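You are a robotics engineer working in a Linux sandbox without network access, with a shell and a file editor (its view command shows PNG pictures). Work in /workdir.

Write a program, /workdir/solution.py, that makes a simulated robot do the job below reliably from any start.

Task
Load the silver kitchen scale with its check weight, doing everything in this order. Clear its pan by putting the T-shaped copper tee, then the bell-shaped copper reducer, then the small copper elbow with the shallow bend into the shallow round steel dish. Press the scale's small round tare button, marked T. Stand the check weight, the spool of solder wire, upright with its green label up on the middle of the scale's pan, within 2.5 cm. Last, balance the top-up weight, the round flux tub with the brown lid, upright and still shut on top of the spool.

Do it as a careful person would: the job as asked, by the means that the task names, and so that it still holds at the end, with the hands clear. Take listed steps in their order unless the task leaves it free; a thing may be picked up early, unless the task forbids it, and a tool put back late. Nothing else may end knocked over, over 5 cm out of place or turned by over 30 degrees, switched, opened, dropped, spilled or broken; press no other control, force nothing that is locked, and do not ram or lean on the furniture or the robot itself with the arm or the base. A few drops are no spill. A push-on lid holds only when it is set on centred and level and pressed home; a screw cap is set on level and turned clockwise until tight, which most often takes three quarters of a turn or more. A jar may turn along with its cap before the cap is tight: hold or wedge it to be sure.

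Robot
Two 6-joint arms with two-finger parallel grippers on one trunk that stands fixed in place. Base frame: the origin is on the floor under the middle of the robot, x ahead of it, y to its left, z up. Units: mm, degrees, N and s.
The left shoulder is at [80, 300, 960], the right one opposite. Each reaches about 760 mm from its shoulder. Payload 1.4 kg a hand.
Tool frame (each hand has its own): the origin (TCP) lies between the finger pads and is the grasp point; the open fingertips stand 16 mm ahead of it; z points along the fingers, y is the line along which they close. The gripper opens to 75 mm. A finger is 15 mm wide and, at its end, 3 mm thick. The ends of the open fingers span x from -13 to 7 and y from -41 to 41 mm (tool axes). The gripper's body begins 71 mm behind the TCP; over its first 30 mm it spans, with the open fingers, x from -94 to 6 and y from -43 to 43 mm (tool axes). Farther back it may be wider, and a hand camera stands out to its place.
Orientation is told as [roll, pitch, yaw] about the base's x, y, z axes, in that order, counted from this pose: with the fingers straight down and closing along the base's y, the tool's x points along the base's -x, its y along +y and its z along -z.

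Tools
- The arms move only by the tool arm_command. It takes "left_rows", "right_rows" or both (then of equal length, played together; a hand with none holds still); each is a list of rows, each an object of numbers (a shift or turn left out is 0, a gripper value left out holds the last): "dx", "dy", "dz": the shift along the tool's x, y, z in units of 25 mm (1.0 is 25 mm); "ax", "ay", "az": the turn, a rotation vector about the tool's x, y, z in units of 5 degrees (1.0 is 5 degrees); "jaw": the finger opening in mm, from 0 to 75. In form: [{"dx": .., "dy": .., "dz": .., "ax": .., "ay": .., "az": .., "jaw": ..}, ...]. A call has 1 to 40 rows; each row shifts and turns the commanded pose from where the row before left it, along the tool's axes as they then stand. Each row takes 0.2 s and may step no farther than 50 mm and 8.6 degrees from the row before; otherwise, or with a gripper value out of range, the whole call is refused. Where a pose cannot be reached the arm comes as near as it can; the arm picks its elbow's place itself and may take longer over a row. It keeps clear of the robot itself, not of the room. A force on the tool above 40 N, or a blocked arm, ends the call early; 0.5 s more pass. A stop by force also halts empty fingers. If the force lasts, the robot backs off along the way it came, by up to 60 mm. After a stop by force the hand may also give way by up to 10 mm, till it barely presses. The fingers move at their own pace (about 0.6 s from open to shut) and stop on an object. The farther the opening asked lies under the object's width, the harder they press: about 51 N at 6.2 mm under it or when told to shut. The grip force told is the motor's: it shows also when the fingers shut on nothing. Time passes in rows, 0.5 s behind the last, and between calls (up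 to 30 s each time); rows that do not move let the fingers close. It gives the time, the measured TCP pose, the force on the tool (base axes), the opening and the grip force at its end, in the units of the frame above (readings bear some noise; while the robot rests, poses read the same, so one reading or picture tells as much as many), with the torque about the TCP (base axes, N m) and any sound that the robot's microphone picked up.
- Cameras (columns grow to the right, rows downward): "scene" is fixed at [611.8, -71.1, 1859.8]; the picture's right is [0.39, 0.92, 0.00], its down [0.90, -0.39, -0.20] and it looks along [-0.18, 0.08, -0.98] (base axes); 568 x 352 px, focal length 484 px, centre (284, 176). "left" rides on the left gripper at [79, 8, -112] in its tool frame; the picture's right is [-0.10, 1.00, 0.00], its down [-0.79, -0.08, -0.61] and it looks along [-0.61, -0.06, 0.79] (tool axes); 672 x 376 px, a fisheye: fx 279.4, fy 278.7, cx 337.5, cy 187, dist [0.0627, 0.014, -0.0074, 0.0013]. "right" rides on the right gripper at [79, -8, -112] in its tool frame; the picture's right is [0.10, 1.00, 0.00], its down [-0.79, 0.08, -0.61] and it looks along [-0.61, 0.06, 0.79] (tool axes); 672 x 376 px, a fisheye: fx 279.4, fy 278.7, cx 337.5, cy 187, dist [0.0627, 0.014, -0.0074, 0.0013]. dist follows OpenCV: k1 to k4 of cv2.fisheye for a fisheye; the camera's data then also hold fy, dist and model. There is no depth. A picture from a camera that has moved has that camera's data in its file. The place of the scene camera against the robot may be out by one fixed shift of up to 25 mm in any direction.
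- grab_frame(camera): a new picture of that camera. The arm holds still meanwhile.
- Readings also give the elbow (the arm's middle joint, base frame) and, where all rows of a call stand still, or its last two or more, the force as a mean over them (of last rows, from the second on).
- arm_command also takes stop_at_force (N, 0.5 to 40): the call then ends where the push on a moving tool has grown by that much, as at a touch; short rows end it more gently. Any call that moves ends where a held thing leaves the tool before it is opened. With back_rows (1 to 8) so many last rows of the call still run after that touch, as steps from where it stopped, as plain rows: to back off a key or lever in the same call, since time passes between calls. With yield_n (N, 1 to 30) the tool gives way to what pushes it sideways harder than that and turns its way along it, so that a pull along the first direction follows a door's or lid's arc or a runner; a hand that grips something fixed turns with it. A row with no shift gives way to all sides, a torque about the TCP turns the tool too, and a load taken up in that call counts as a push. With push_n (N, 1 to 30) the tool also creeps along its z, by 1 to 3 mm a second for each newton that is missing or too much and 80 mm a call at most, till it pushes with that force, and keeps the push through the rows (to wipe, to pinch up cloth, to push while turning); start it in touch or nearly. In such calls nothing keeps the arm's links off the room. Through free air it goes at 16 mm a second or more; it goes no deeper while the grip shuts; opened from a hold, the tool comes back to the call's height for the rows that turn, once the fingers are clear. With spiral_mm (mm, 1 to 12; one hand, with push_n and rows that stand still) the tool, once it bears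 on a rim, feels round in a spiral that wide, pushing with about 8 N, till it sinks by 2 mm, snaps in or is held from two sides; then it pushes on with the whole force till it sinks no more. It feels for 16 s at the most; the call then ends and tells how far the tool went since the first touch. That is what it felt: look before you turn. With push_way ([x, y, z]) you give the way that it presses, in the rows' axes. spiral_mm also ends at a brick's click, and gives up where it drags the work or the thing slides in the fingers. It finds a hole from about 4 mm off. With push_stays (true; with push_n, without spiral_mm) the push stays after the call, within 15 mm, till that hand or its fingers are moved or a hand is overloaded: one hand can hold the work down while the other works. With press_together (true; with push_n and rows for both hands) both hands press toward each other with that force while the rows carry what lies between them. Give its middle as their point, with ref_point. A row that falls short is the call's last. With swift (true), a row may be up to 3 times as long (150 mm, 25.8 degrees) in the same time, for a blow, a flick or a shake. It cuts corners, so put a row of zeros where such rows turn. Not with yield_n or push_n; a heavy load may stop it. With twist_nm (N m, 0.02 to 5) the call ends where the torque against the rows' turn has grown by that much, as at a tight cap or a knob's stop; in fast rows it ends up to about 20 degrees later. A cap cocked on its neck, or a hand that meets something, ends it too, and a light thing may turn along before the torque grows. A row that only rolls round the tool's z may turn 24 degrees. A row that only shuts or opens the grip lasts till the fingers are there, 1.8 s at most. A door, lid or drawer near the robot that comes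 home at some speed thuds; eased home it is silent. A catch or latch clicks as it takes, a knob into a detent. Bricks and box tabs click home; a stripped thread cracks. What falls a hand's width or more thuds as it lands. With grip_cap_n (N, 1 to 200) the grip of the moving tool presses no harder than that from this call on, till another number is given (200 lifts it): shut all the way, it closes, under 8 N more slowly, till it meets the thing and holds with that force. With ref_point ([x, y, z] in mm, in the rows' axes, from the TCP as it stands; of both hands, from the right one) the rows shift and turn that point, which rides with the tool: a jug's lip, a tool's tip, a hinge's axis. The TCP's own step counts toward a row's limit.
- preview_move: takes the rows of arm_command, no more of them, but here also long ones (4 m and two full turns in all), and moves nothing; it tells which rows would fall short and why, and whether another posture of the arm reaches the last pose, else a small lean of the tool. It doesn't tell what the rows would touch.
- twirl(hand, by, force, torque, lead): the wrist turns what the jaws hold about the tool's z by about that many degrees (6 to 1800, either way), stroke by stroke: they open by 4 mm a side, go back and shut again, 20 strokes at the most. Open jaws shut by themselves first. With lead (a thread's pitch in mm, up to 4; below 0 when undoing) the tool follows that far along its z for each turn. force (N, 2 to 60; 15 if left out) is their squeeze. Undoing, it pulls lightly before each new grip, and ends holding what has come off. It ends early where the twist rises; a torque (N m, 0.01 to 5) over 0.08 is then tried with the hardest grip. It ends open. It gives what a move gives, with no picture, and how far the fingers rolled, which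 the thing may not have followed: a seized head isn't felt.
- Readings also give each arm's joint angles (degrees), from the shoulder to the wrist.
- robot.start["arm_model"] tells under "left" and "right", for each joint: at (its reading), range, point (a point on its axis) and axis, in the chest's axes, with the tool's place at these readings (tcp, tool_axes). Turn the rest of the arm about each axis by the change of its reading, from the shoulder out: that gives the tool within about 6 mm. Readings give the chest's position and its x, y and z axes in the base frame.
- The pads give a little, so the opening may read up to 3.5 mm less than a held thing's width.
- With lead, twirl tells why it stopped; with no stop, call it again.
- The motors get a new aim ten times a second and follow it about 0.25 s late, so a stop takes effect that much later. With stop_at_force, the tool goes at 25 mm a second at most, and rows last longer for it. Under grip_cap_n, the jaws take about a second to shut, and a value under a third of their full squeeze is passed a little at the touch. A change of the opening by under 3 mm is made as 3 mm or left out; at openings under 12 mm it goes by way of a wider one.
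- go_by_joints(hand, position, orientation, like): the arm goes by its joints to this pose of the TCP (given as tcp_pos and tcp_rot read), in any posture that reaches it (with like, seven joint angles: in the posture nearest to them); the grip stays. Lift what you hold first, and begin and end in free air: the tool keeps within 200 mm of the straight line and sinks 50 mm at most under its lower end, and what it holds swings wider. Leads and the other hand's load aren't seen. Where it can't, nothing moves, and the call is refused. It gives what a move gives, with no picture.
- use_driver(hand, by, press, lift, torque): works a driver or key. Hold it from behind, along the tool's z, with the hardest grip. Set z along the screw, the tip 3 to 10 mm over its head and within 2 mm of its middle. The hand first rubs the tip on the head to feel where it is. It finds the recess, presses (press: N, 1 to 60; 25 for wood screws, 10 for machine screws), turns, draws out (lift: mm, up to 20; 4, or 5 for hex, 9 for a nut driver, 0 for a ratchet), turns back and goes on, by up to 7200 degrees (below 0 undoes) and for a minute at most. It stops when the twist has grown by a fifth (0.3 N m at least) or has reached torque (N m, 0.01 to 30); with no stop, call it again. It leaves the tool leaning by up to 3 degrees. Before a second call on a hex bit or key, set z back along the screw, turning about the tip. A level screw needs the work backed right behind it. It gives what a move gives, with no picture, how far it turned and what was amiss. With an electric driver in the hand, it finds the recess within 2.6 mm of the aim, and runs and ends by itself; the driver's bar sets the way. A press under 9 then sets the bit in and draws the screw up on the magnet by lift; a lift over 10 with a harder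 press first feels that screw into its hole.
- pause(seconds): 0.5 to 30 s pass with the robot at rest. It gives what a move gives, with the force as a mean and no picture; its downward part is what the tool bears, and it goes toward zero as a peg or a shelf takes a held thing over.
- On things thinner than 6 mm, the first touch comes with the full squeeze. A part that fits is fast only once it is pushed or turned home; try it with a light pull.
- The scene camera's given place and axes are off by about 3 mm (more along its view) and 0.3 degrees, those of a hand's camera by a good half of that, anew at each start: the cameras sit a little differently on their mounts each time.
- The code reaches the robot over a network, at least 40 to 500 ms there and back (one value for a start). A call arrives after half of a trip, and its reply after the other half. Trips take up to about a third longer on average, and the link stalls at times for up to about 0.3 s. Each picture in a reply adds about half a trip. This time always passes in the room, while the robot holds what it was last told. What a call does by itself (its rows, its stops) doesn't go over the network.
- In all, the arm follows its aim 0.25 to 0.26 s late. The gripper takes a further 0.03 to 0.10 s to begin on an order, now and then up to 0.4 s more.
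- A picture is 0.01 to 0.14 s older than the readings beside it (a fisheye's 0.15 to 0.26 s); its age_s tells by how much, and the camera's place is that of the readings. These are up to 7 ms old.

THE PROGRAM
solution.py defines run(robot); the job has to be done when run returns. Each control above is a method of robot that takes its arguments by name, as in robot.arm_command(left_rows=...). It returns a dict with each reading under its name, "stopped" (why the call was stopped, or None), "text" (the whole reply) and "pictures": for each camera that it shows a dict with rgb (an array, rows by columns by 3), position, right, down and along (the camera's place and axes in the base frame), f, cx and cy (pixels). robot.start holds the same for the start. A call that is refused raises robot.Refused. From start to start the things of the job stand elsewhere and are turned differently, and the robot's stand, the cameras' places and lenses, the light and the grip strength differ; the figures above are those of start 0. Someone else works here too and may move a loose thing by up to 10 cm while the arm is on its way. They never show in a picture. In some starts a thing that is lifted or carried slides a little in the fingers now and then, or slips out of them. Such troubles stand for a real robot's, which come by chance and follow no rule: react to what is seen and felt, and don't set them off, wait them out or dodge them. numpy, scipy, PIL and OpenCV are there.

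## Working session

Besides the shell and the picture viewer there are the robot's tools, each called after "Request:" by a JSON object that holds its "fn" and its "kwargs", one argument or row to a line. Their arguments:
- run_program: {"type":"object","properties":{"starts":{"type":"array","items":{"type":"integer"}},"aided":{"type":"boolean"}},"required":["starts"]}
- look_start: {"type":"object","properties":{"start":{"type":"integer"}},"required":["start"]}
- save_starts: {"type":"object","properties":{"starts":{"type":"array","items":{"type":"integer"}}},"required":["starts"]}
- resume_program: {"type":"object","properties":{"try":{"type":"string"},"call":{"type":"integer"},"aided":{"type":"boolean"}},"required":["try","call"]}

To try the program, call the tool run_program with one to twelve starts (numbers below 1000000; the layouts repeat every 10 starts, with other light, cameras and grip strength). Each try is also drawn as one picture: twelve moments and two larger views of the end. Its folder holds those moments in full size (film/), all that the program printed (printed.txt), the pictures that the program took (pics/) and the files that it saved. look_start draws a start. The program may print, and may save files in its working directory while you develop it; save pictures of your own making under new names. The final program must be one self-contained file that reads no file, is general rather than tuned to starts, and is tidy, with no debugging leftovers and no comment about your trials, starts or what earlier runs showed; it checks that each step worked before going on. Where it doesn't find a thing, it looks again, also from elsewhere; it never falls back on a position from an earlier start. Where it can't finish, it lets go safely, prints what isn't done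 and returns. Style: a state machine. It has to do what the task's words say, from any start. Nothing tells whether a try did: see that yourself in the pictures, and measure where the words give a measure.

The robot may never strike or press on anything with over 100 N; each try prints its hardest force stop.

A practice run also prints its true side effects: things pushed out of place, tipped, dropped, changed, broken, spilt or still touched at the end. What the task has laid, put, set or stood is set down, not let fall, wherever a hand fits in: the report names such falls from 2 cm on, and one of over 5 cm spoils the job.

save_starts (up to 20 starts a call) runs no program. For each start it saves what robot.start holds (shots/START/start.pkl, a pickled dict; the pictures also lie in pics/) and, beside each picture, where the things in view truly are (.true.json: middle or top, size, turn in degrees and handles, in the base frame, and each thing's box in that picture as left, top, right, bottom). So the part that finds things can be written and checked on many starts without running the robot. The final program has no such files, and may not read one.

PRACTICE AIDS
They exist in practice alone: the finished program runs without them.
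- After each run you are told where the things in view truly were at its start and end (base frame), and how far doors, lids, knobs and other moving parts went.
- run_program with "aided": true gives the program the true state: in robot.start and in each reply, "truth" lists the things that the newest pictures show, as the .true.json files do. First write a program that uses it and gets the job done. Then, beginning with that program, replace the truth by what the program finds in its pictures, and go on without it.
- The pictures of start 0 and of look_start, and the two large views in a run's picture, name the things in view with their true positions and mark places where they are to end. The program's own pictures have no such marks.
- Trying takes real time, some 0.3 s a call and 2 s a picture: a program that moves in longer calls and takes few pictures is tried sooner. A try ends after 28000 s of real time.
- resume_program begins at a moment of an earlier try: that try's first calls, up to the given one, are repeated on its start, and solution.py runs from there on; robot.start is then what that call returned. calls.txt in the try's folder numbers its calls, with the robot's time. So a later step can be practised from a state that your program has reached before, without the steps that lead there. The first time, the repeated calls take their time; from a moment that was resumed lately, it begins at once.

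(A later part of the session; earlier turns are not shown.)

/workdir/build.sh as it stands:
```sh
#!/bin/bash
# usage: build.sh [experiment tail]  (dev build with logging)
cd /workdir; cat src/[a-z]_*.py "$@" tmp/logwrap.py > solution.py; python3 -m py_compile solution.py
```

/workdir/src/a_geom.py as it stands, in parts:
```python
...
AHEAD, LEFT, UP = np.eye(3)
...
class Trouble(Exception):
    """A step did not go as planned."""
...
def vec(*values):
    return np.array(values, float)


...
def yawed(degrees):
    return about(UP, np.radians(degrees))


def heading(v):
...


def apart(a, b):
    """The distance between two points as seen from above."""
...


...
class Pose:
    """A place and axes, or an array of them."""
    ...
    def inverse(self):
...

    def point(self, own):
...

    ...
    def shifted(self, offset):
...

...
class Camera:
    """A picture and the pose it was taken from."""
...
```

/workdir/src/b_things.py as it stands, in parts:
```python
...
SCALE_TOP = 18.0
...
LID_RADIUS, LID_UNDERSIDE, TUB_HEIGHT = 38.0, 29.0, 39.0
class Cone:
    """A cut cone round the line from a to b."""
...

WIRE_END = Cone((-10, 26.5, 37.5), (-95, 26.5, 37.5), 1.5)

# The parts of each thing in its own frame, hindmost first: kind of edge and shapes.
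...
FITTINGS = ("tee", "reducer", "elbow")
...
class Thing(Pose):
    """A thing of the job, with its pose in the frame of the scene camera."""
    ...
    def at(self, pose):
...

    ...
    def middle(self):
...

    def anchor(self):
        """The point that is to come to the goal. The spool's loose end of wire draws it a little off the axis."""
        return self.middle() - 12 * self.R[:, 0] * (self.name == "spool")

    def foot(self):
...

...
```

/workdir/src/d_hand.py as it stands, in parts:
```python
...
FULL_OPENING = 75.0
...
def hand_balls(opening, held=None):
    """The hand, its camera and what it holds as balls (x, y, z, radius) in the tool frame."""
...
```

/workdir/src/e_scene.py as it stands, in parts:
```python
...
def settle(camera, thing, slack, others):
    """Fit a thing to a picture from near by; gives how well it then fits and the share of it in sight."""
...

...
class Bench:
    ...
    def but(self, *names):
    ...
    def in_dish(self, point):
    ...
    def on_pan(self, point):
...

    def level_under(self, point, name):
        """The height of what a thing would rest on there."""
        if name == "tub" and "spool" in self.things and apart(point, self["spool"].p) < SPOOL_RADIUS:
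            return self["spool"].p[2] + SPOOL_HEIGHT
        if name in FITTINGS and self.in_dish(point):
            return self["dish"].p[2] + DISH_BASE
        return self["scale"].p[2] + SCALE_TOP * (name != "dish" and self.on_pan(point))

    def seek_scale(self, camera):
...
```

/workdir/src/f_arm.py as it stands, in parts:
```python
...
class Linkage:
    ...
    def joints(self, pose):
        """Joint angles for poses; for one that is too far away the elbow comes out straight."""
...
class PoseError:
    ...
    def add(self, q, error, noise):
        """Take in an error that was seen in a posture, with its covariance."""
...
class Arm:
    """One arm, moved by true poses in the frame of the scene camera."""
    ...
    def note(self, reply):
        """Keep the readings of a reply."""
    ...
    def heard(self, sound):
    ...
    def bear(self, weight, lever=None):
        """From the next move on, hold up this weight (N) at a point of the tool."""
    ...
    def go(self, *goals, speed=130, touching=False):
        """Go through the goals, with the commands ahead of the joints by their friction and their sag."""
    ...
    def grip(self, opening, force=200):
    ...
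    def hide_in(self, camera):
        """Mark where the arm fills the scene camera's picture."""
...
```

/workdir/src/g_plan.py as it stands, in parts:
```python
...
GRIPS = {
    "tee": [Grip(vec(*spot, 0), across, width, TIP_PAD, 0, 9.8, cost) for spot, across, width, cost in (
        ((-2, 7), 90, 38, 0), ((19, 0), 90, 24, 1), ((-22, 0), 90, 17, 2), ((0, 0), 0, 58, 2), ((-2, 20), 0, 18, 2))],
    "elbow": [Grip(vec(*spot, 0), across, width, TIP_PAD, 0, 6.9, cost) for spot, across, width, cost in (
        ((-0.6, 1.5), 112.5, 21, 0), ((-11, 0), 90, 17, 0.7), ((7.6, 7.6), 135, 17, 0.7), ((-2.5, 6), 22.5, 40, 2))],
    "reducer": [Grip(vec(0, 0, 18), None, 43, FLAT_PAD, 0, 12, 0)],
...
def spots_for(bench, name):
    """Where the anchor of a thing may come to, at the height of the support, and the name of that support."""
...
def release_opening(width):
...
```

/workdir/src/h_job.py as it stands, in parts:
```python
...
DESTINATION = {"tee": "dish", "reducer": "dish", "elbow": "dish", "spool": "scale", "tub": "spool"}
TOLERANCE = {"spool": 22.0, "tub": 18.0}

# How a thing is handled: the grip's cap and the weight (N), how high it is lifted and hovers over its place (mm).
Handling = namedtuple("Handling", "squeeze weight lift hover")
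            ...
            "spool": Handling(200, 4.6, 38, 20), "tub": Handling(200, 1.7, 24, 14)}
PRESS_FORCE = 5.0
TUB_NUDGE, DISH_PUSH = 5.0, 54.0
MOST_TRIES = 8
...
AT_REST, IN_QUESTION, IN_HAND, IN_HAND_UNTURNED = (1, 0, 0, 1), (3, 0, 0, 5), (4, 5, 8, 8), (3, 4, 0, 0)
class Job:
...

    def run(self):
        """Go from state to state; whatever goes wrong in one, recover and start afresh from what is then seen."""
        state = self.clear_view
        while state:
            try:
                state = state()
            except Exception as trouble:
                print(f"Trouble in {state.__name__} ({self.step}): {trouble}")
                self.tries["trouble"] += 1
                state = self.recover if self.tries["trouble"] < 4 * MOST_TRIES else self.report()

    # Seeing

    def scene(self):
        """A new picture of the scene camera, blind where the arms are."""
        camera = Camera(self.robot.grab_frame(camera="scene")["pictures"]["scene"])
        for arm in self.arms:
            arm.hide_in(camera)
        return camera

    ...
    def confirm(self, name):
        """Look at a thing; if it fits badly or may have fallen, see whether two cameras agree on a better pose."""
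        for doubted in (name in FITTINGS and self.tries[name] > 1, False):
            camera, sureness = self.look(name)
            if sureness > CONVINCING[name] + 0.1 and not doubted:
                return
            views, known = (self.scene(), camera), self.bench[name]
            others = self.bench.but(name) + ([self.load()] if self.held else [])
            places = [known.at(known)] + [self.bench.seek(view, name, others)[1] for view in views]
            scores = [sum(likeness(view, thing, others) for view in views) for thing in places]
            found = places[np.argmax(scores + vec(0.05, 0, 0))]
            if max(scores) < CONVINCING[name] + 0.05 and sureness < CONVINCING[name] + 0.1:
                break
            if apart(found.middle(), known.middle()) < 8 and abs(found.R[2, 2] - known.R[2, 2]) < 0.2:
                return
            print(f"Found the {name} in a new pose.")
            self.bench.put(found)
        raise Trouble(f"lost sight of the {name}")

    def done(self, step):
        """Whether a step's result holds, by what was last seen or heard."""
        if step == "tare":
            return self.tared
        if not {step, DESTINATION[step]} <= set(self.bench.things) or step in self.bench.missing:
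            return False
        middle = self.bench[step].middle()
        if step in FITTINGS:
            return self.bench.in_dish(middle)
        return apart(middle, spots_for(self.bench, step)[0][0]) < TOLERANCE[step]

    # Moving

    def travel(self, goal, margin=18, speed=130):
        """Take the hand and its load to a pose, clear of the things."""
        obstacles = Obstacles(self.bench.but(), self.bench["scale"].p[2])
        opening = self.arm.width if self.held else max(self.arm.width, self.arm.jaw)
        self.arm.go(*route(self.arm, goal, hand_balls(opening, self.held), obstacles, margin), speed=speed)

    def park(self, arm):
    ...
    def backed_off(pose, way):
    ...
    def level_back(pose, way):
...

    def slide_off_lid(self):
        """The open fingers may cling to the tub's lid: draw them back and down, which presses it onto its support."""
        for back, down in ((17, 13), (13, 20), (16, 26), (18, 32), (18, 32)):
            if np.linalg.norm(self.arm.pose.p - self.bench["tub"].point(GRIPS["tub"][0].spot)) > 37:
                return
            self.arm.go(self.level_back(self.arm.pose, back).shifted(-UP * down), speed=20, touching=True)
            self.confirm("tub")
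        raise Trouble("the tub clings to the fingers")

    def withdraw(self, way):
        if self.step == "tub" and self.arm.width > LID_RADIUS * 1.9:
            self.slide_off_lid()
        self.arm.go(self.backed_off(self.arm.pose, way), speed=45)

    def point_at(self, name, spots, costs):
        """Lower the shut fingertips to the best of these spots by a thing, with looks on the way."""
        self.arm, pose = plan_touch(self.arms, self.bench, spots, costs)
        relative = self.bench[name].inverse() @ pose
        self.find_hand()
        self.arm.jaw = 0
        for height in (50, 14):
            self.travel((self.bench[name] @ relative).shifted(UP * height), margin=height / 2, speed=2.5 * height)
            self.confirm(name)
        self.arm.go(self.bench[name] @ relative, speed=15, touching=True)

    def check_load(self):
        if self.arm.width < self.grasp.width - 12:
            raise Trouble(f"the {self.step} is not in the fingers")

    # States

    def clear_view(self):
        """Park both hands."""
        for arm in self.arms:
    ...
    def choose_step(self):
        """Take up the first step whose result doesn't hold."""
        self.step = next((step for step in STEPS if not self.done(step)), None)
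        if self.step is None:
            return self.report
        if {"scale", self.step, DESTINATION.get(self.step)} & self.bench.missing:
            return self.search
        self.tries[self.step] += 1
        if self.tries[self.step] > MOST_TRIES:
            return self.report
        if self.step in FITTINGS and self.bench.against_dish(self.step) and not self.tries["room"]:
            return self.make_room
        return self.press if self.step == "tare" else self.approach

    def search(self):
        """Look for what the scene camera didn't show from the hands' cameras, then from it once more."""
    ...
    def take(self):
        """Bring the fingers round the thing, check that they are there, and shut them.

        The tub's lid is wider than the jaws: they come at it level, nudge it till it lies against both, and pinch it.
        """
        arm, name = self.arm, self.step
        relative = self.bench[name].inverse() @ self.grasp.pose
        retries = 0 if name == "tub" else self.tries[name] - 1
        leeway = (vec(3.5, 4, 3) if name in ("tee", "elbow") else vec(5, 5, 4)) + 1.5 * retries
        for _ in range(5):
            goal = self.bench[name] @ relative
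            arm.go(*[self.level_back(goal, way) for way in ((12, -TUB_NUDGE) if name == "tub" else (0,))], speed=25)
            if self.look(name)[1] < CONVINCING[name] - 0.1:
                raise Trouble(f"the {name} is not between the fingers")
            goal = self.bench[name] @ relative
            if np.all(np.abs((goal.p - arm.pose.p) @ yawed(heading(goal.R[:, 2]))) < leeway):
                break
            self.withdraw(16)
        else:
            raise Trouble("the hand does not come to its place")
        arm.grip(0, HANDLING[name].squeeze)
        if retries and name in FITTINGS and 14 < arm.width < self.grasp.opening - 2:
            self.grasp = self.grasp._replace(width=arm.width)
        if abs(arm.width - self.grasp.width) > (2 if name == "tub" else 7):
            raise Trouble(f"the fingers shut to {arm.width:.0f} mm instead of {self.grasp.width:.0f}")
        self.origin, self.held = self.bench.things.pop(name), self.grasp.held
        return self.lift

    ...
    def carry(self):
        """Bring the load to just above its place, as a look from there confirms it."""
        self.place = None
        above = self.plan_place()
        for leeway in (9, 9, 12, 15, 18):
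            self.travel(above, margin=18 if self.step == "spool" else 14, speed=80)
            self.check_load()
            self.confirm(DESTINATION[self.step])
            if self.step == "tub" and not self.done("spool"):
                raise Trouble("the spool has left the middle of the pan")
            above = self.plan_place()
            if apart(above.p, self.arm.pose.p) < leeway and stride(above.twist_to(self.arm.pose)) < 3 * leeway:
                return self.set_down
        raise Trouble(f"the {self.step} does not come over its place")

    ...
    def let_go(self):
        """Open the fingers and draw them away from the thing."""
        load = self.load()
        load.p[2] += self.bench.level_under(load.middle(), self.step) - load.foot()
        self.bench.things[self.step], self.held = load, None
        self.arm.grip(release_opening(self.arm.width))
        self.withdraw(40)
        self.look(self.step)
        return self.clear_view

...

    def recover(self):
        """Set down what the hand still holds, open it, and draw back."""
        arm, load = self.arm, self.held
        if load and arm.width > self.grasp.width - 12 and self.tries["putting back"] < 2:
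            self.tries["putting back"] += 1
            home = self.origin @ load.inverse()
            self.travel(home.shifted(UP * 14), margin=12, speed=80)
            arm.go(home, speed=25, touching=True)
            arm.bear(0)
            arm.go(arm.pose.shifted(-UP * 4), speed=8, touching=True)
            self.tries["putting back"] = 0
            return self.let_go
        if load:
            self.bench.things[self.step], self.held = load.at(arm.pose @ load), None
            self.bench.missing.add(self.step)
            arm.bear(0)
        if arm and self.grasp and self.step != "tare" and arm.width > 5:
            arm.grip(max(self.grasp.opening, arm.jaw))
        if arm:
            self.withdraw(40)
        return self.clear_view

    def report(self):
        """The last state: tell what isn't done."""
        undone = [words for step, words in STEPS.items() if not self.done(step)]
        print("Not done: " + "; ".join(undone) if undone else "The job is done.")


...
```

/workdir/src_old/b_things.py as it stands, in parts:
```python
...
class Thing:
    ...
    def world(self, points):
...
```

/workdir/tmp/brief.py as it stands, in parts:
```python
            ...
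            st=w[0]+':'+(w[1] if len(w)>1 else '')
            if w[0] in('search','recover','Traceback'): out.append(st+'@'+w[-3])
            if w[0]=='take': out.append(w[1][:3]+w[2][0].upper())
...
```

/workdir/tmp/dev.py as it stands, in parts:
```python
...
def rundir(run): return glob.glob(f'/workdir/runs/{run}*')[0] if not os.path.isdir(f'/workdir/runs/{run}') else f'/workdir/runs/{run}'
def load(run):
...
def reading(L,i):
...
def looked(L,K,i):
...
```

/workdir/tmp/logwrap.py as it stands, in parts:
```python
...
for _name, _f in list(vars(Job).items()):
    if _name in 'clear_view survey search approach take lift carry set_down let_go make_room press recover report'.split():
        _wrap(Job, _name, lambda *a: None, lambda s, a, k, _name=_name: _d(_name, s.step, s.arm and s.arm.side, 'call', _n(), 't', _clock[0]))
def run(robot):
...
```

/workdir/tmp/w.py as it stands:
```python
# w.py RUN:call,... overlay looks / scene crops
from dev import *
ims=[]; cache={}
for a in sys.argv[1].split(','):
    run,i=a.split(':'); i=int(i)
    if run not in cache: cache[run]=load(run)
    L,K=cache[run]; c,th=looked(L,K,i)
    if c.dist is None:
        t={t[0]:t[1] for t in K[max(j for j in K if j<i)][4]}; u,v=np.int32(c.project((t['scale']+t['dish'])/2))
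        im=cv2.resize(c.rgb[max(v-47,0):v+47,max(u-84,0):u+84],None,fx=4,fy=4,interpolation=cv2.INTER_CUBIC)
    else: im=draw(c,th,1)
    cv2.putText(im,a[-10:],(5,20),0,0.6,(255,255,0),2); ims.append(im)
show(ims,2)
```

```bash
cd /workdir && for s in 434 436 437; do echo == $s; awk '/^lift spool/{f=1} f&&/^survey/{c++} c>=1&&/^(approach|press)/{exit} f' runs/036_start$s/dbg.txt | grep -v "seek \(dish\|tub\|reducer\|tee\|elbow\)" | cut -c1-150 | sed -e 's/ F \[.*//' ; done
```

```text
== 434
lift spool right call 121 t 273.3
    go 122 to [ 520.3 -164.4  948.7] miss [-1.1 -0.  -0.9] 0.2 ln43 w55.7
    look 123 s129 err [19.2 -2.4 -1. ] [ 1.2 -1.4  1. ] sca51/68 dis49/26 tee30/25 red72/36 spo49/55d2
    held [-0.8 -0.1 -2.2] tilt 0
carry spool right call 123 t 276.3
    go 124 to [556.9  21.5 950.4] miss [-2.4  0.1 -0.3] 0.2 ln43 w55.7
    look 125 s107 err [19.3 -1.4 -3.8] [ 1.2 -0.8  1.1] sca30/31 dis65/20 tub58/54 tee22/31 red70/17 elb11/6 spo49/54
    held [-2.4 -0.3 -1.2] tilt 0
    seek scale 0.30 [518.5  17.3 884.8] 1 1
    seek scale 0.16 [443.1  55.7 884.8] 7 1
    look 127 s103 err [19.3 -1.3 -3.6] [ 1.1 -0.8  1.1] sca31/25 dis60/22 tub57/54 tee24/32 red73/18 elb12/8 spo48/51
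    held [-3.6 -0.7 -0.5] tilt 0
    seek scale 0.30 [518.5  17.3 884.8] 1 1
    seek scale 0.16 [444.2  56.5 884.8] 7 1
set_down spool right call 128 t 280.9
    go 129 to [549.   22.6 926.8] miss [3.1 2.9 2.8] 1.0 ln44 w55.7
    look 130 s96 err [18.9 -1.4 -3.3] [ 1.1 -0.8  1.1] sca30/33 dis71/20 tub46/56 tee31/25 red71/9 spo47/54d2
    held [-3.9 -1.  -0.9] tilt 0
    seek scale 0.30 [518.1  17.3 884.8] 1 1
    seek scale 0.11 [594.6 -79.8 884.8] 36 1
    go 132 to [552.   25.4 927.5] miss [-0.1 -0.2  0.5] 0.2 ln44 w55.7
let_go spool right call 132 t 288.3
    grip 133 (63.7,) 63.8 0.0
    go 134 to [528.2   9.3 965.8] miss [-1.8 -0.4  0.4] 0.2 ln44 w63.8
    look 135 s153 err [19.  -1.2 -1.9] [ 1.4 -1.1  1.1] sca34/36 dis60/22 tub58/75 tee22/28 red72/15 elb22/12 spo64/71
clear_view spool right call 135 t 292.1
    go 136 to [ 276.4 -425.1 1049.9] miss [-0.1 -1.1  2.5] 0.9 ln15 w37.7
survey spool None call 136 t 300.2
    seek scale 0.51 [530.5  17.9 884.8] 0 1
    seek spool 0.84 [551.5  26.9 902.8] 30 1
== 436
lift spool right call 99 t 272.5
    go 100 to [ 517.7 -263.2  937.8] miss [4.1 1.  3.8] 0.9 ln44 w55.1
    look 101 s103 err [ 22.9   5.1 -22.1] [-2.5  2.2 -1.6] sca44/83 dis34/28 tee1/8 red62/37 spo46/48d2
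    held [-0.8 -0.3  2. ] tilt 0
carry spool right call 101 t 275.9
    go 102 to [611.8 -16.5 937.4] miss [2.1 0.3 2.7] 0.5 ln43 w55.1
    look 103 s50 err [ 25.6  -0.9 -22.3] [-3.3  0.5 -0.9] sca31/24 dis49/18 tub47/39 tee0/13 red25/10 spo34/52d3
    held [-1.3 -1.   3. ] tilt 0
    seek scale 0.43 [585.9 -18.3 875.9] 1 1
    seek scale 0.07 [518.4  40.9 875.9] -4 1
set_down spool right call 104 t 282.5
    go 105 to [612.5 -15.1 914.4] miss [6.1 1.6 5.9] 1.8 ln45 w55.1
    look 106 s50 err [ 25.   -0.3 -23.2] [-3.3  0.5 -0.9] sca22/31 dis40/18 tub30/35 tee13/10 red34/6 spo47/49
    held [-1.6 -1.   2.5] tilt 0
    seek scale 0.44 [585.9 -19.  875.9] 0 1
    seek scale 0.15 [511.6  93.8 875.9] -13 1
    go 108 to [618.5 -13.  915.7] miss [ 0.9 -1.3  2.6] 0.2 ln45 w55.1
let_go spool right call 108 t 291.9
    grip 109 (63.1,) 63.1 0.0
    go 110 to [594.5 -27.5 955.2] miss [ 1.1 -0.6  1.9] 0.3 ln45 w63.1
    look 111 s96 err [ 24.5   1.3 -22.4] [-2.7  0.4 -0.7] sca21/28 dis47/25 tub51/50 tee34/13 red54/12 elb36/23 spo46/72d3
clear_view spool right call 111 t 296.7
    go 112 to [ 276.5 -425.  1049.7] miss [ 0.2  2.3 -0.5] 0.4 ln15 w37.1
survey spool None call 112 t 305.6
    seek scale 0.53 [585.9 -19.4 875.9] 0 1
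    seek spool 0.73 [621.1  -3.7 893.9] 23 1
== 437
lift spool right call 81 t 185.5
    go 82 to [ 480.1 -257.9  942. ] miss [2.  0.7 1.3] 0.5 ln31 w55.4
    look 83 s78 err [-14.6   0.4 -12.8] [-1.6 -0.3  2.9] sca52/25 dis37/22 tee16/19 red55/39 spo45/53d2
    held [ 0.8 -0.5  0.8] tilt 0
carry spool right call 83 t 188.5
    go 84 to [475.4 -21.9 942.4] miss [-2.4  1.2  1.1] 0.3 ln31 w55.4
    look 85 s97 err [-13.7  -1.1 -13.8] [-1.7 -1.4  3. ] sca30/35 dis51/15 tub51/70 red52/16 spo54/51
    held [ 0.1 -0.3  2.8] tilt 0
    seek scale 0.35 [384.4 -24.4 878.8] 0 1
    seek scale 0.21 [438.4 -24.2 878.8] 0 1
    look 87 s89 err [-13.6  -1.1 -13.7] [-1.6 -1.4  3. ] sca22/18 dis41/14 tub50/70 red50/16 spo56/52
    held [-0.3 -0.4  2.7] tilt 0
    seek scale 0.35 [384.4 -24.5 878.8] 0 1
    seek scale 0.11 [216.7  78.8 878.8] -30 1
    go 89 to [407.9 -20.2 940.5] miss [-0.1  1.6 -0. ] 0.4 ln31 w55.4
    look 90 s114 err [-14.1  -2.2 -14.6] [-1.5 -1.6  3.2] sca11/37 dis50/18 tub54/75 tee44/24 red59/36 spo53/49d2
    held [-0.  -0.1  1.3] tilt 0
    seek scale 0.32 [384.4 -25.2 878.8] 0 1
    seek scale 0.25 [423.1 -20.7 878.8] 40 1
set_down spool right call 91 t 198.5
    go 92 to [407.7 -20.6 919.9] miss [ 1.1 -0.1  2.9] 0.4 ln31 w55.4
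    look 93 s112 err [-14.7  -1.5 -14.5] [-1.5 -1.5  3.4] sca6/39 dis46/17 tub56/75 tee44/24 red54/40 spo53/52d2
    held [0.7 0.4 1.3] tilt 0
    seek scale 0.32 [384.5 -25.1 878.8] 0 1
    seek scale 0.05 [ 454.  -118.1  878.8] 36 1
    go 95 to [408.3 -20.  920. ] miss [-0.3  0.7  2.2] 0.2 ln31 w55.4
let_go spool right call 95 t 204.4
    grip 96 (63.4,) 63.2 0.1
    go 97 to [391.7 -32.4 966.2] miss [-0.7 -1.5  1. ] 0.3 ln32 w63.2
    look 98 s142 err [-14.7  -1.8 -14.5] [-1.1 -1.7  3.3] sca19/44 dis46/22 tub55/76 tee49/25 red59/39 elb6/28 spo52/74d2
clear_view spool right call 98 t 208.3
    go 99 to [ 276.5 -425.1 1050. ] miss [-0.6 -0.   0.4] 0.5 ln15 w37.4
survey spool None call 99 t 214.7
    seek scale 0.54 [451.  -25.2 878.8] 0 1
    seek spool 0.76 [414.8 -13.5 896.8] 33 1
```

```bash
cd /workdir/tmp && cat > t10.py <<'E'
# t10.py: evidence for the scale at its known pose (and at simulated wrong poses) in confirm looks
from dev import *
def job(run):
    L,K=load(run); out=[]; st=None; rng=np.random.default_rng(0)
    class R: start=L[0][2]
    arms={s:Arm(R,s) for s in ('left','right')}; last=None
    for l in open(rundir(run)+'/dbg.txt'):
        w=l.split()
        if len(w)<2: continue
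        if l[0]!=' ': st=w[0]+':'+w[1]
        elif w[0]=='seek' and w[1]=='scale' and st.startswith('survey'):
            import re
            v=[float(x) for x in re.search(r'\[([^]]*)\]',l)[1].split()]; last=Thing('scale',v,yawed(float(w[-2])))
        elif w[0]=='look' and st in('press:tare','carry:spool','set_down:spool'):
            i=int(w[1]); c,th=looked(L,K,i); known=[t for t in th if t.name=='scale'][0]
            if apart(known.p,last.p)>7: continue
            others=[t for t in th if t.name!='scale']; views=[c]
            if i+1<len(L) and L[i+1][0]=='grab_frame' and L[i+1][1]['camera']=='scene':
                s=Camera(L[i+1][2]['pictures']['scene'])
                for a in arms.values():
                    a.note(reading(L,i))
                    if a.side==K[i][1]: a.read=Pose(K[i][6],K[i][7]) ; a.q=a.linkage.joints(a.read)
                    a.hide_in(s)
                views.append(s)
            row=[run,i,st,[settle(v,known.at(known),IN_QUESTION,others) for v in views],[]]
            for k in range(4):
                off=yawed(rng.uniform(0,360))[:,0]*rng.uniform(30,100)
                row[4].append([settle(v,known.at(known.shifted(off)),IN_QUESTION,others) for v in views])
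            out.append(row)
    return out
if __name__=='__main__':
    import multiprocessing as mp
    cv2.setNumThreads(1)
    runs=[os.path.basename(d) for a in sys.argv[1:] for d in sorted(glob.glob(f'/workdir/runs/{a}*')) if os.path.exists(d+'/log.pkl')]
    R=sum(mp.Pool(2).map(job,runs,1),[]); pickle.dump(R,open('t10.pkl','wb'))
    np.set_printoptions(precision=2)
    P=[0,2,5,10,25,50,75,90,95,98,100]
    for st in('press:tare','carry:spool','set_down:spool'):
        r=[x for x in R if x[2]==st]; print(st,len(r))
        print(' hand true ',np.percentile([x[3][0][0] for x in r],P)); print(' hand moved',np.percentile([y[0][0] for x in r for y in x[4]],P))
        r=[x for x in r if len(x[3])>1]; print(len(r))
        print(' scene true ',np.percentile([x[3][1][0] for x in r],P)); print(' scene share',np.percentile([x[3][1][1] for x in r],P)); print(' scene moved',np.percentile([y[1][0] for x in r for y in x[4]],P))
E
timeout 570 python3 t10.py 028 029 030 031 034 035 036
```

```text
press:tare 95
 hand true  [0.24 0.28 0.31 0.34 0.41 0.44 0.47 0.52 0.53 0.54 0.58]
 hand moved [0.   0.01 0.02 0.03 0.05 0.09 0.12 0.2  0.23 0.26 0.29]
7
 scene true  [0.36 0.37 0.4  0.43 0.48 0.61 0.68 0.7  0.71 0.71 0.71]
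 scene share [0.61 0.61 0.61 0.62 0.63 0.65 0.72 0.79 0.83 0.85 0.86]
 scene moved [0.   0.   0.01 0.02 0.05 0.09 0.1  0.21 0.24 0.28 0.33]
carry:spool 45
 hand true  [0.2  0.24 0.27 0.3  0.33 0.37 0.43 0.44 0.46 0.48 0.49]
 hand moved [0.   0.   0.   0.   0.01 0.04 0.08 0.18 0.26 0.31 0.34]
18
 scene true  [0.5  0.5  0.51 0.52 0.56 0.6  0.63 0.69 0.74 0.83 0.89]
 scene share [0.36 0.37 0.39 0.4  0.41 0.52 0.59 0.68 0.75 0.77 0.79]
 scene moved [0.   0.01 0.01 0.02 0.04 0.09 0.17 0.23 0.27 0.33 0.51]
set_down:spool 41
 hand true  [0.1  0.15 0.21 0.22 0.25 0.32 0.38 0.42 0.44 0.45 0.45]
 hand moved [0.   0.   0.   0.01 0.03 0.05 0.08 0.14 0.21 0.27 0.47]
25
 scene true  [0.52 0.53 0.54 0.55 0.58 0.62 0.68 0.7  0.73 0.82 0.9 ]
 scene share [0.35 0.38 0.42 0.43 0.51 0.57 0.67 0.74 0.75 0.77 0.79]
 scene moved [0.   0.01 0.02 0.03 0.05 0.09 0.15 0.24 0.29 0.35 0.37]
```

```bash
cd /workdir/tmp && python3 w.py 036_start436:101,036_start436:103,036_start436:106,036_start436:111; awk '/^lift spool/{c++} c==2' ../runs/036_start436/dbg.txt | grep "look\| go " | head -8 | cut -c1-140
```

```text
    go 121 to [619.5  -9.2 955.3] miss [ 2.5  0.3 -0.4] 0.1 ln46 w54.9 F [ 7.9  4.3 -3. ]
    look 122 s70 err [ 25.5   1.4 -23.7] [-3.   0.3 -1.1] sca19/14 dis58/18 tub52/34 tee53/12 red39/25 elb22/30 spo40/50
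    go 123 to [612.1 -16.2 937.5] miss [ 1.   0.6 -0.3] 0.4 ln46 w54.9 F [ 7.8  4.3 -2.6]
    look 124 s64 err [ 24.4   2.1 -24.4] [-3.1  0.5 -0.9] sca24/29 dis36/18 tub49/38 tee18/10 red29/8 elb39/7 spo52/49d2
    go 126 to [611.8 -15.2 915.2] miss [3.3 3.1 3.6] 1.4 ln47 w54.9 F [-1.3 -0.9 -3.8]
    look 127 s53 err [ 24.5   2.3 -24.8] [-3.   0.6 -1.1] sca22/32 dis54/18 tub27/37 red38/6 spo46/48d2
    go 129 to [615.6 -12.3 915.9] miss [ 1.  -0.6  0.3] 0.2 ln48 w54.9 F [1.7 1.1 3.5]
    go 131 to [590.3 -26.6 952.3] miss [-0.3 -0.5 -0.8] 0.2 ln47 w62.9 F [3.3 2.  0. ]
```

View /workdir/tmp/z.png

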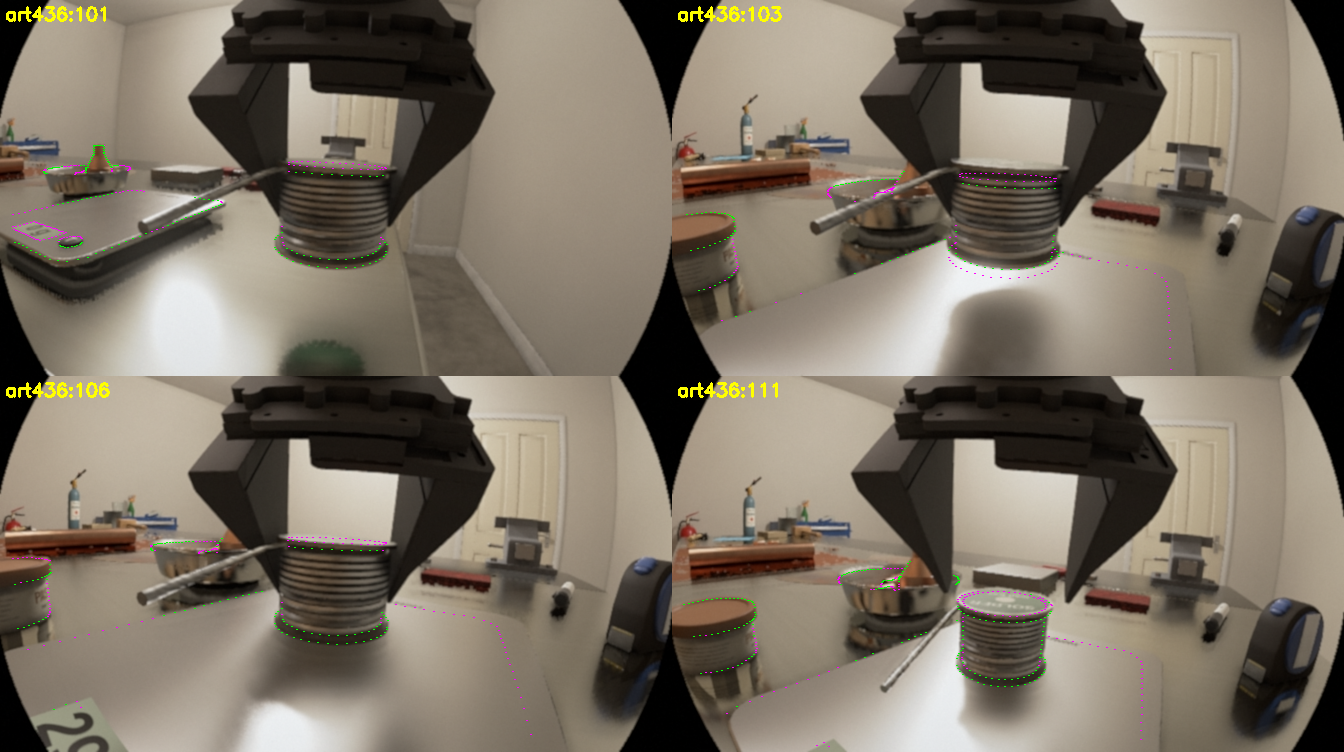

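```bash
cd /workdir && python3 - <<'E'
def edit(p,*pairs):
    s=open(p).read()
    for a,b in pairs:
        assert s.count(a)==1,(p,a,s.count(a))
        s=s.replace(a,b)
    open(p,'w').write(s)
def between(p,a,b):
    s=open(p).read(); return s[s.index(a):s.index(b)]

edit('src/b_things.py',
('''WIRE_END = Cone((-10, 26.5, 37.5), (-95, 26.5, 37.5), 1.5)
''','''# The spool's loose end of wire, and the spool's middle without and with it.
WIRE_END = Cone((-10, 26.5, 37.5), (-95, 26.5, 37.5), 1.5)
SPOOL_MIDDLES = np.array([(0, 0, 21), (-33, 0, 21)], float)
'''),
('''        """The point that is to come to the goal. The spool's loose end of wire draws it a little off the axis."""
        return self.middle() - 12 * self.R[:, 0] * (self.name == "spool")
''','''        """The point that is to come to the goal; the spool's lies between its two middles."""
        return self.point(vec(0.59, 0.41) @ SPOOL_MIDDLES) if self.name == "spool" else self.middle()
'''))
edit('src/e_scene.py',
('''    def level_under(self, point, name):
''','''    def ground(self, point):
        """The height of the pan or the bench at a point."""
        return self["scale"].p[2] + SCALE_TOP * self.on_pan(point)

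    def level_under(self, point, name):
'''),
('''        return self["scale"].p[2] + SCALE_TOP * (name != "dish" and self.on_pan(point))
''','''        return self["scale"].p[2] if name == "dish" else self.ground(point)
'''))
H='src/h_job.py'
edit(H,
('TOLERANCE = {"spool": 22.0, "tub": 18.0}','TOLERANCE = {"spool": 25.0, "tub": 18.0}'),
(between(H,"    def run(self):","    # Seeing"),
'''    def run(self):
        """Go from state to state. After trouble, free the hand in the gentlest way left, and start afresh."""
        state = self.clear_view
        fallbacks = {self.put_back: self.put_down, self.put_down: self.open_hand, self.open_hand: self.rise}
        while state:
            try:
                state = state()
            except Exception as trouble:
                print(f"Trouble in {state.__name__} ({self.step}): {trouble}")
                self.tries["trouble"] += 1
                given_up = self.tries["trouble"] > 4 * MOST_TRIES and state not in fallbacks and not self.held
                state = self.report() if given_up else fallbacks.get(state, self.put_back)

'''),
('''            others = self.bench.but(name) + ([self.load()] if self.held else [])
''','''            others = self.bench.but(name) + ([self.load()] if self.held else [])
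            if name in ("scale", "dish") and settle(views[0], known.at(known), IN_QUESTION, others)[0] > 0.35:
                return
'''),
('''"""Look at a thing; if it fits badly or may have fallen, see whether two cameras agree on a better pose."""''',
'''"""Look at a thing; if it fits badly or may have fallen, see whether two cameras agree on a better pose.

        A large thing counts as unmoved while the scene camera sees those of its edges that the arm doesn't hide.
        """'''),
(between(H,"    def done(self, step):","    # Moving"),
'''    def holding(self):
        return self.held and self.arm.width > self.grasp.width - 12

    def done(self, step, leeway=0):
        """Whether a step's result holds, by what was last seen or heard.

        Before the tub is taken up, both middles of the spool have to be well within the measure.
        """
        if step == "tare":
            return self.tared
        if not {step, DESTINATION[step]} <= set(self.bench.things) or step in self.bench.missing:
            return False
        thing, goal = self.bench[step], spots_for(self.bench, step)[0][0]
        if step in FITTINGS:
            return self.bench.in_dish(thing.middle())
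        if step == "spool" and self.tries["spool"] < MOST_TRIES / 2 and not self.tries["tub"]:
            return apart(thing.world(SPOOL_MIDDLES), goal).max() < TOLERANCE[step] - 2
        return apart(thing.p, goal) < TOLERANCE[step] + leeway

'''),
(between(H,"    def slide_off_lid(self):","    def point_at("),
'''    def withdraw(self, way):
        self.arm.go(self.backed_off(self.arm.pose, way), speed=45)

    def slide_off_lid(self):
        """The open fingers may cling to the tub's lid: draw them back and down, which presses it onto its support."""
        for back, down in ((17, 13), (13, 20), (16, 26), (18, 32), (18, 32), (None, None)):
            pose, tub = self.arm.pose, self.bench["tub"]
            if np.linalg.norm(pose.p - tub.point(GRIPS["tub"][0].spot)) > 37:
                return
            if back is None:
                raise Trouble("the tub clings to the fingers")
            room = pose.world(hand_balls(FULL_OPENING)[:, :3])[:, 2].min() - self.bench.ground(tub.p)
            self.arm.go(self.level_back(pose, back).shifted(-UP * min(down, room + 2)), speed=20, touching=True)
            self.confirm("tub")

    def release(self, opening):
        """Open the fingers and draw them away."""
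        on_lid = self.step == "tub" and self.arm.width > LID_RADIUS * 1.9
        self.arm.grip(opening)
        if on_lid:
            self.slide_off_lid()
        self.withdraw(40)

'''),
('''        if self.arm.width < self.grasp.width - 12:
            raise Trouble(f"the {self.step} is not in the fingers")''','''        if not self.holding():
            raise Trouble(f"the {self.step} is not in the fingers")'''),
('''        if self.step is None:
            return self.report
''','''        if self.step is None or self.step == "spool" and self.done("tub"):
            return self.report
'''),
('''        for _ in range(5):
            goal = self.bench[name] @ relative
''','''        for attempt in range(5):
            goal = self.bench[name] @ relative
'''),
('''yawed(heading(goal.R[:, 2]))) < leeway):
                break
            self.withdraw(16)
''','''yawed(heading(goal.R[:, 2]))) < leeway + attempt / 2):
                break
            if name != "tub":
                self.withdraw(16)
'''),
('''leeway = (vec(3.5, 4, 3) if name in ("tee", "elbow") else vec(5, 5, 4)) + 1.5 * retries''','''leeway = HANDLING[name].leeway + 1.5 * retries'''),
(between(H,"# How a thing is handled","PRESS_FORCE"),
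'''# How a thing is handled: the grip's cap and the weight (N), how high it is lifted and hovers over its place,
# and how far the fingers may be off when they shut: ahead, sideways and in height (mm).
Handling = namedtuple("Handling", "squeeze weight lift hover leeway")
HANDLING = {"tee": Handling(30, 0.6, 24, 34, vec(3.5, 4, 3)),
            "reducer": Handling(30, 0.8, 28, 34, vec(5, 5, 4)),
            "elbow": Handling(30, 0.2, 24, 34, vec(3.5, 4, 3)),
            "spool": Handling(200, 4.6, 38, 20, vec(5, 5, 4)),
            "tub": Handling(200, 1.7, 24, 14, vec(5, 6, 6))}
'''),
('''not self.done("spool"):
                raise''','''not self.done("spool", leeway=6):
                raise'''),
('''        """Open the fingers and draw them away from the thing."""
''','''        """Leave the load where it stands."""
'''),
('''        self.arm.grip(release_opening(self.arm.width))
        self.withdraw(40)
''','''        self.release(release_opening(self.arm.width))
'''),
(between(H,"    def recover(self):","    def report(self):"),
'''    def put_back(self):
        """After trouble, bring what the hand still holds back to where it was taken from."""
        if not self.holding():
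            return self.open_hand
        home = self.origin @ self.held.inverse()
        self.travel(home.shifted(UP * 14), margin=12, speed=80)
        self.arm.go(home, speed=25, touching=True)
        return self.put_down

    def put_down(self):
        """Lower what the hand still holds onto whatever lies under it."""
        if not self.holding():
            return self.open_hand
        load = self.load()
        gap = load.foot() - self.bench.level_under(load.middle(), self.step)
        self.arm.go(self.arm.pose.shifted(-UP * max(gap, 0)), speed=25, touching=True)
        self.arm.bear(0)
        self.arm.go(self.arm.pose.shifted(-UP * 4), speed=8, touching=True)
        return self.let_go

    def open_hand(self):
        """Draw back a hand that has lost or missed its thing; fingers that are shut on nothing stay so."""
        if self.held:
            self.bench.things[self.step], self.held = self.load(), None
            self.bench.missing.add(self.step)
            self.arm.bear(0)
        if self.arm and self.grasp and self.arm.width > 5:
            self.release(max(self.grasp.opening, self.arm.jaw))
        elif self.arm:
            self.withdraw(40)
        return self.clear_view

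    def rise(self):
        """Take a hand that could not draw back straight up."""
        self.arm.go(self.arm.pose.shifted(UP * 60), speed=45)
        return self.clear_view

'''),
)
edit('tmp/logwrap.py',("press recover report","press put_back put_down open_hand rise report"))
edit('tmp/brief.py',("'recover'","'put_back','put_down','rise'"))
E
./build.sh; awk 'length>120 {print FILENAME": "FNR": "length}' src/*.py
```

```text
(no output)
```

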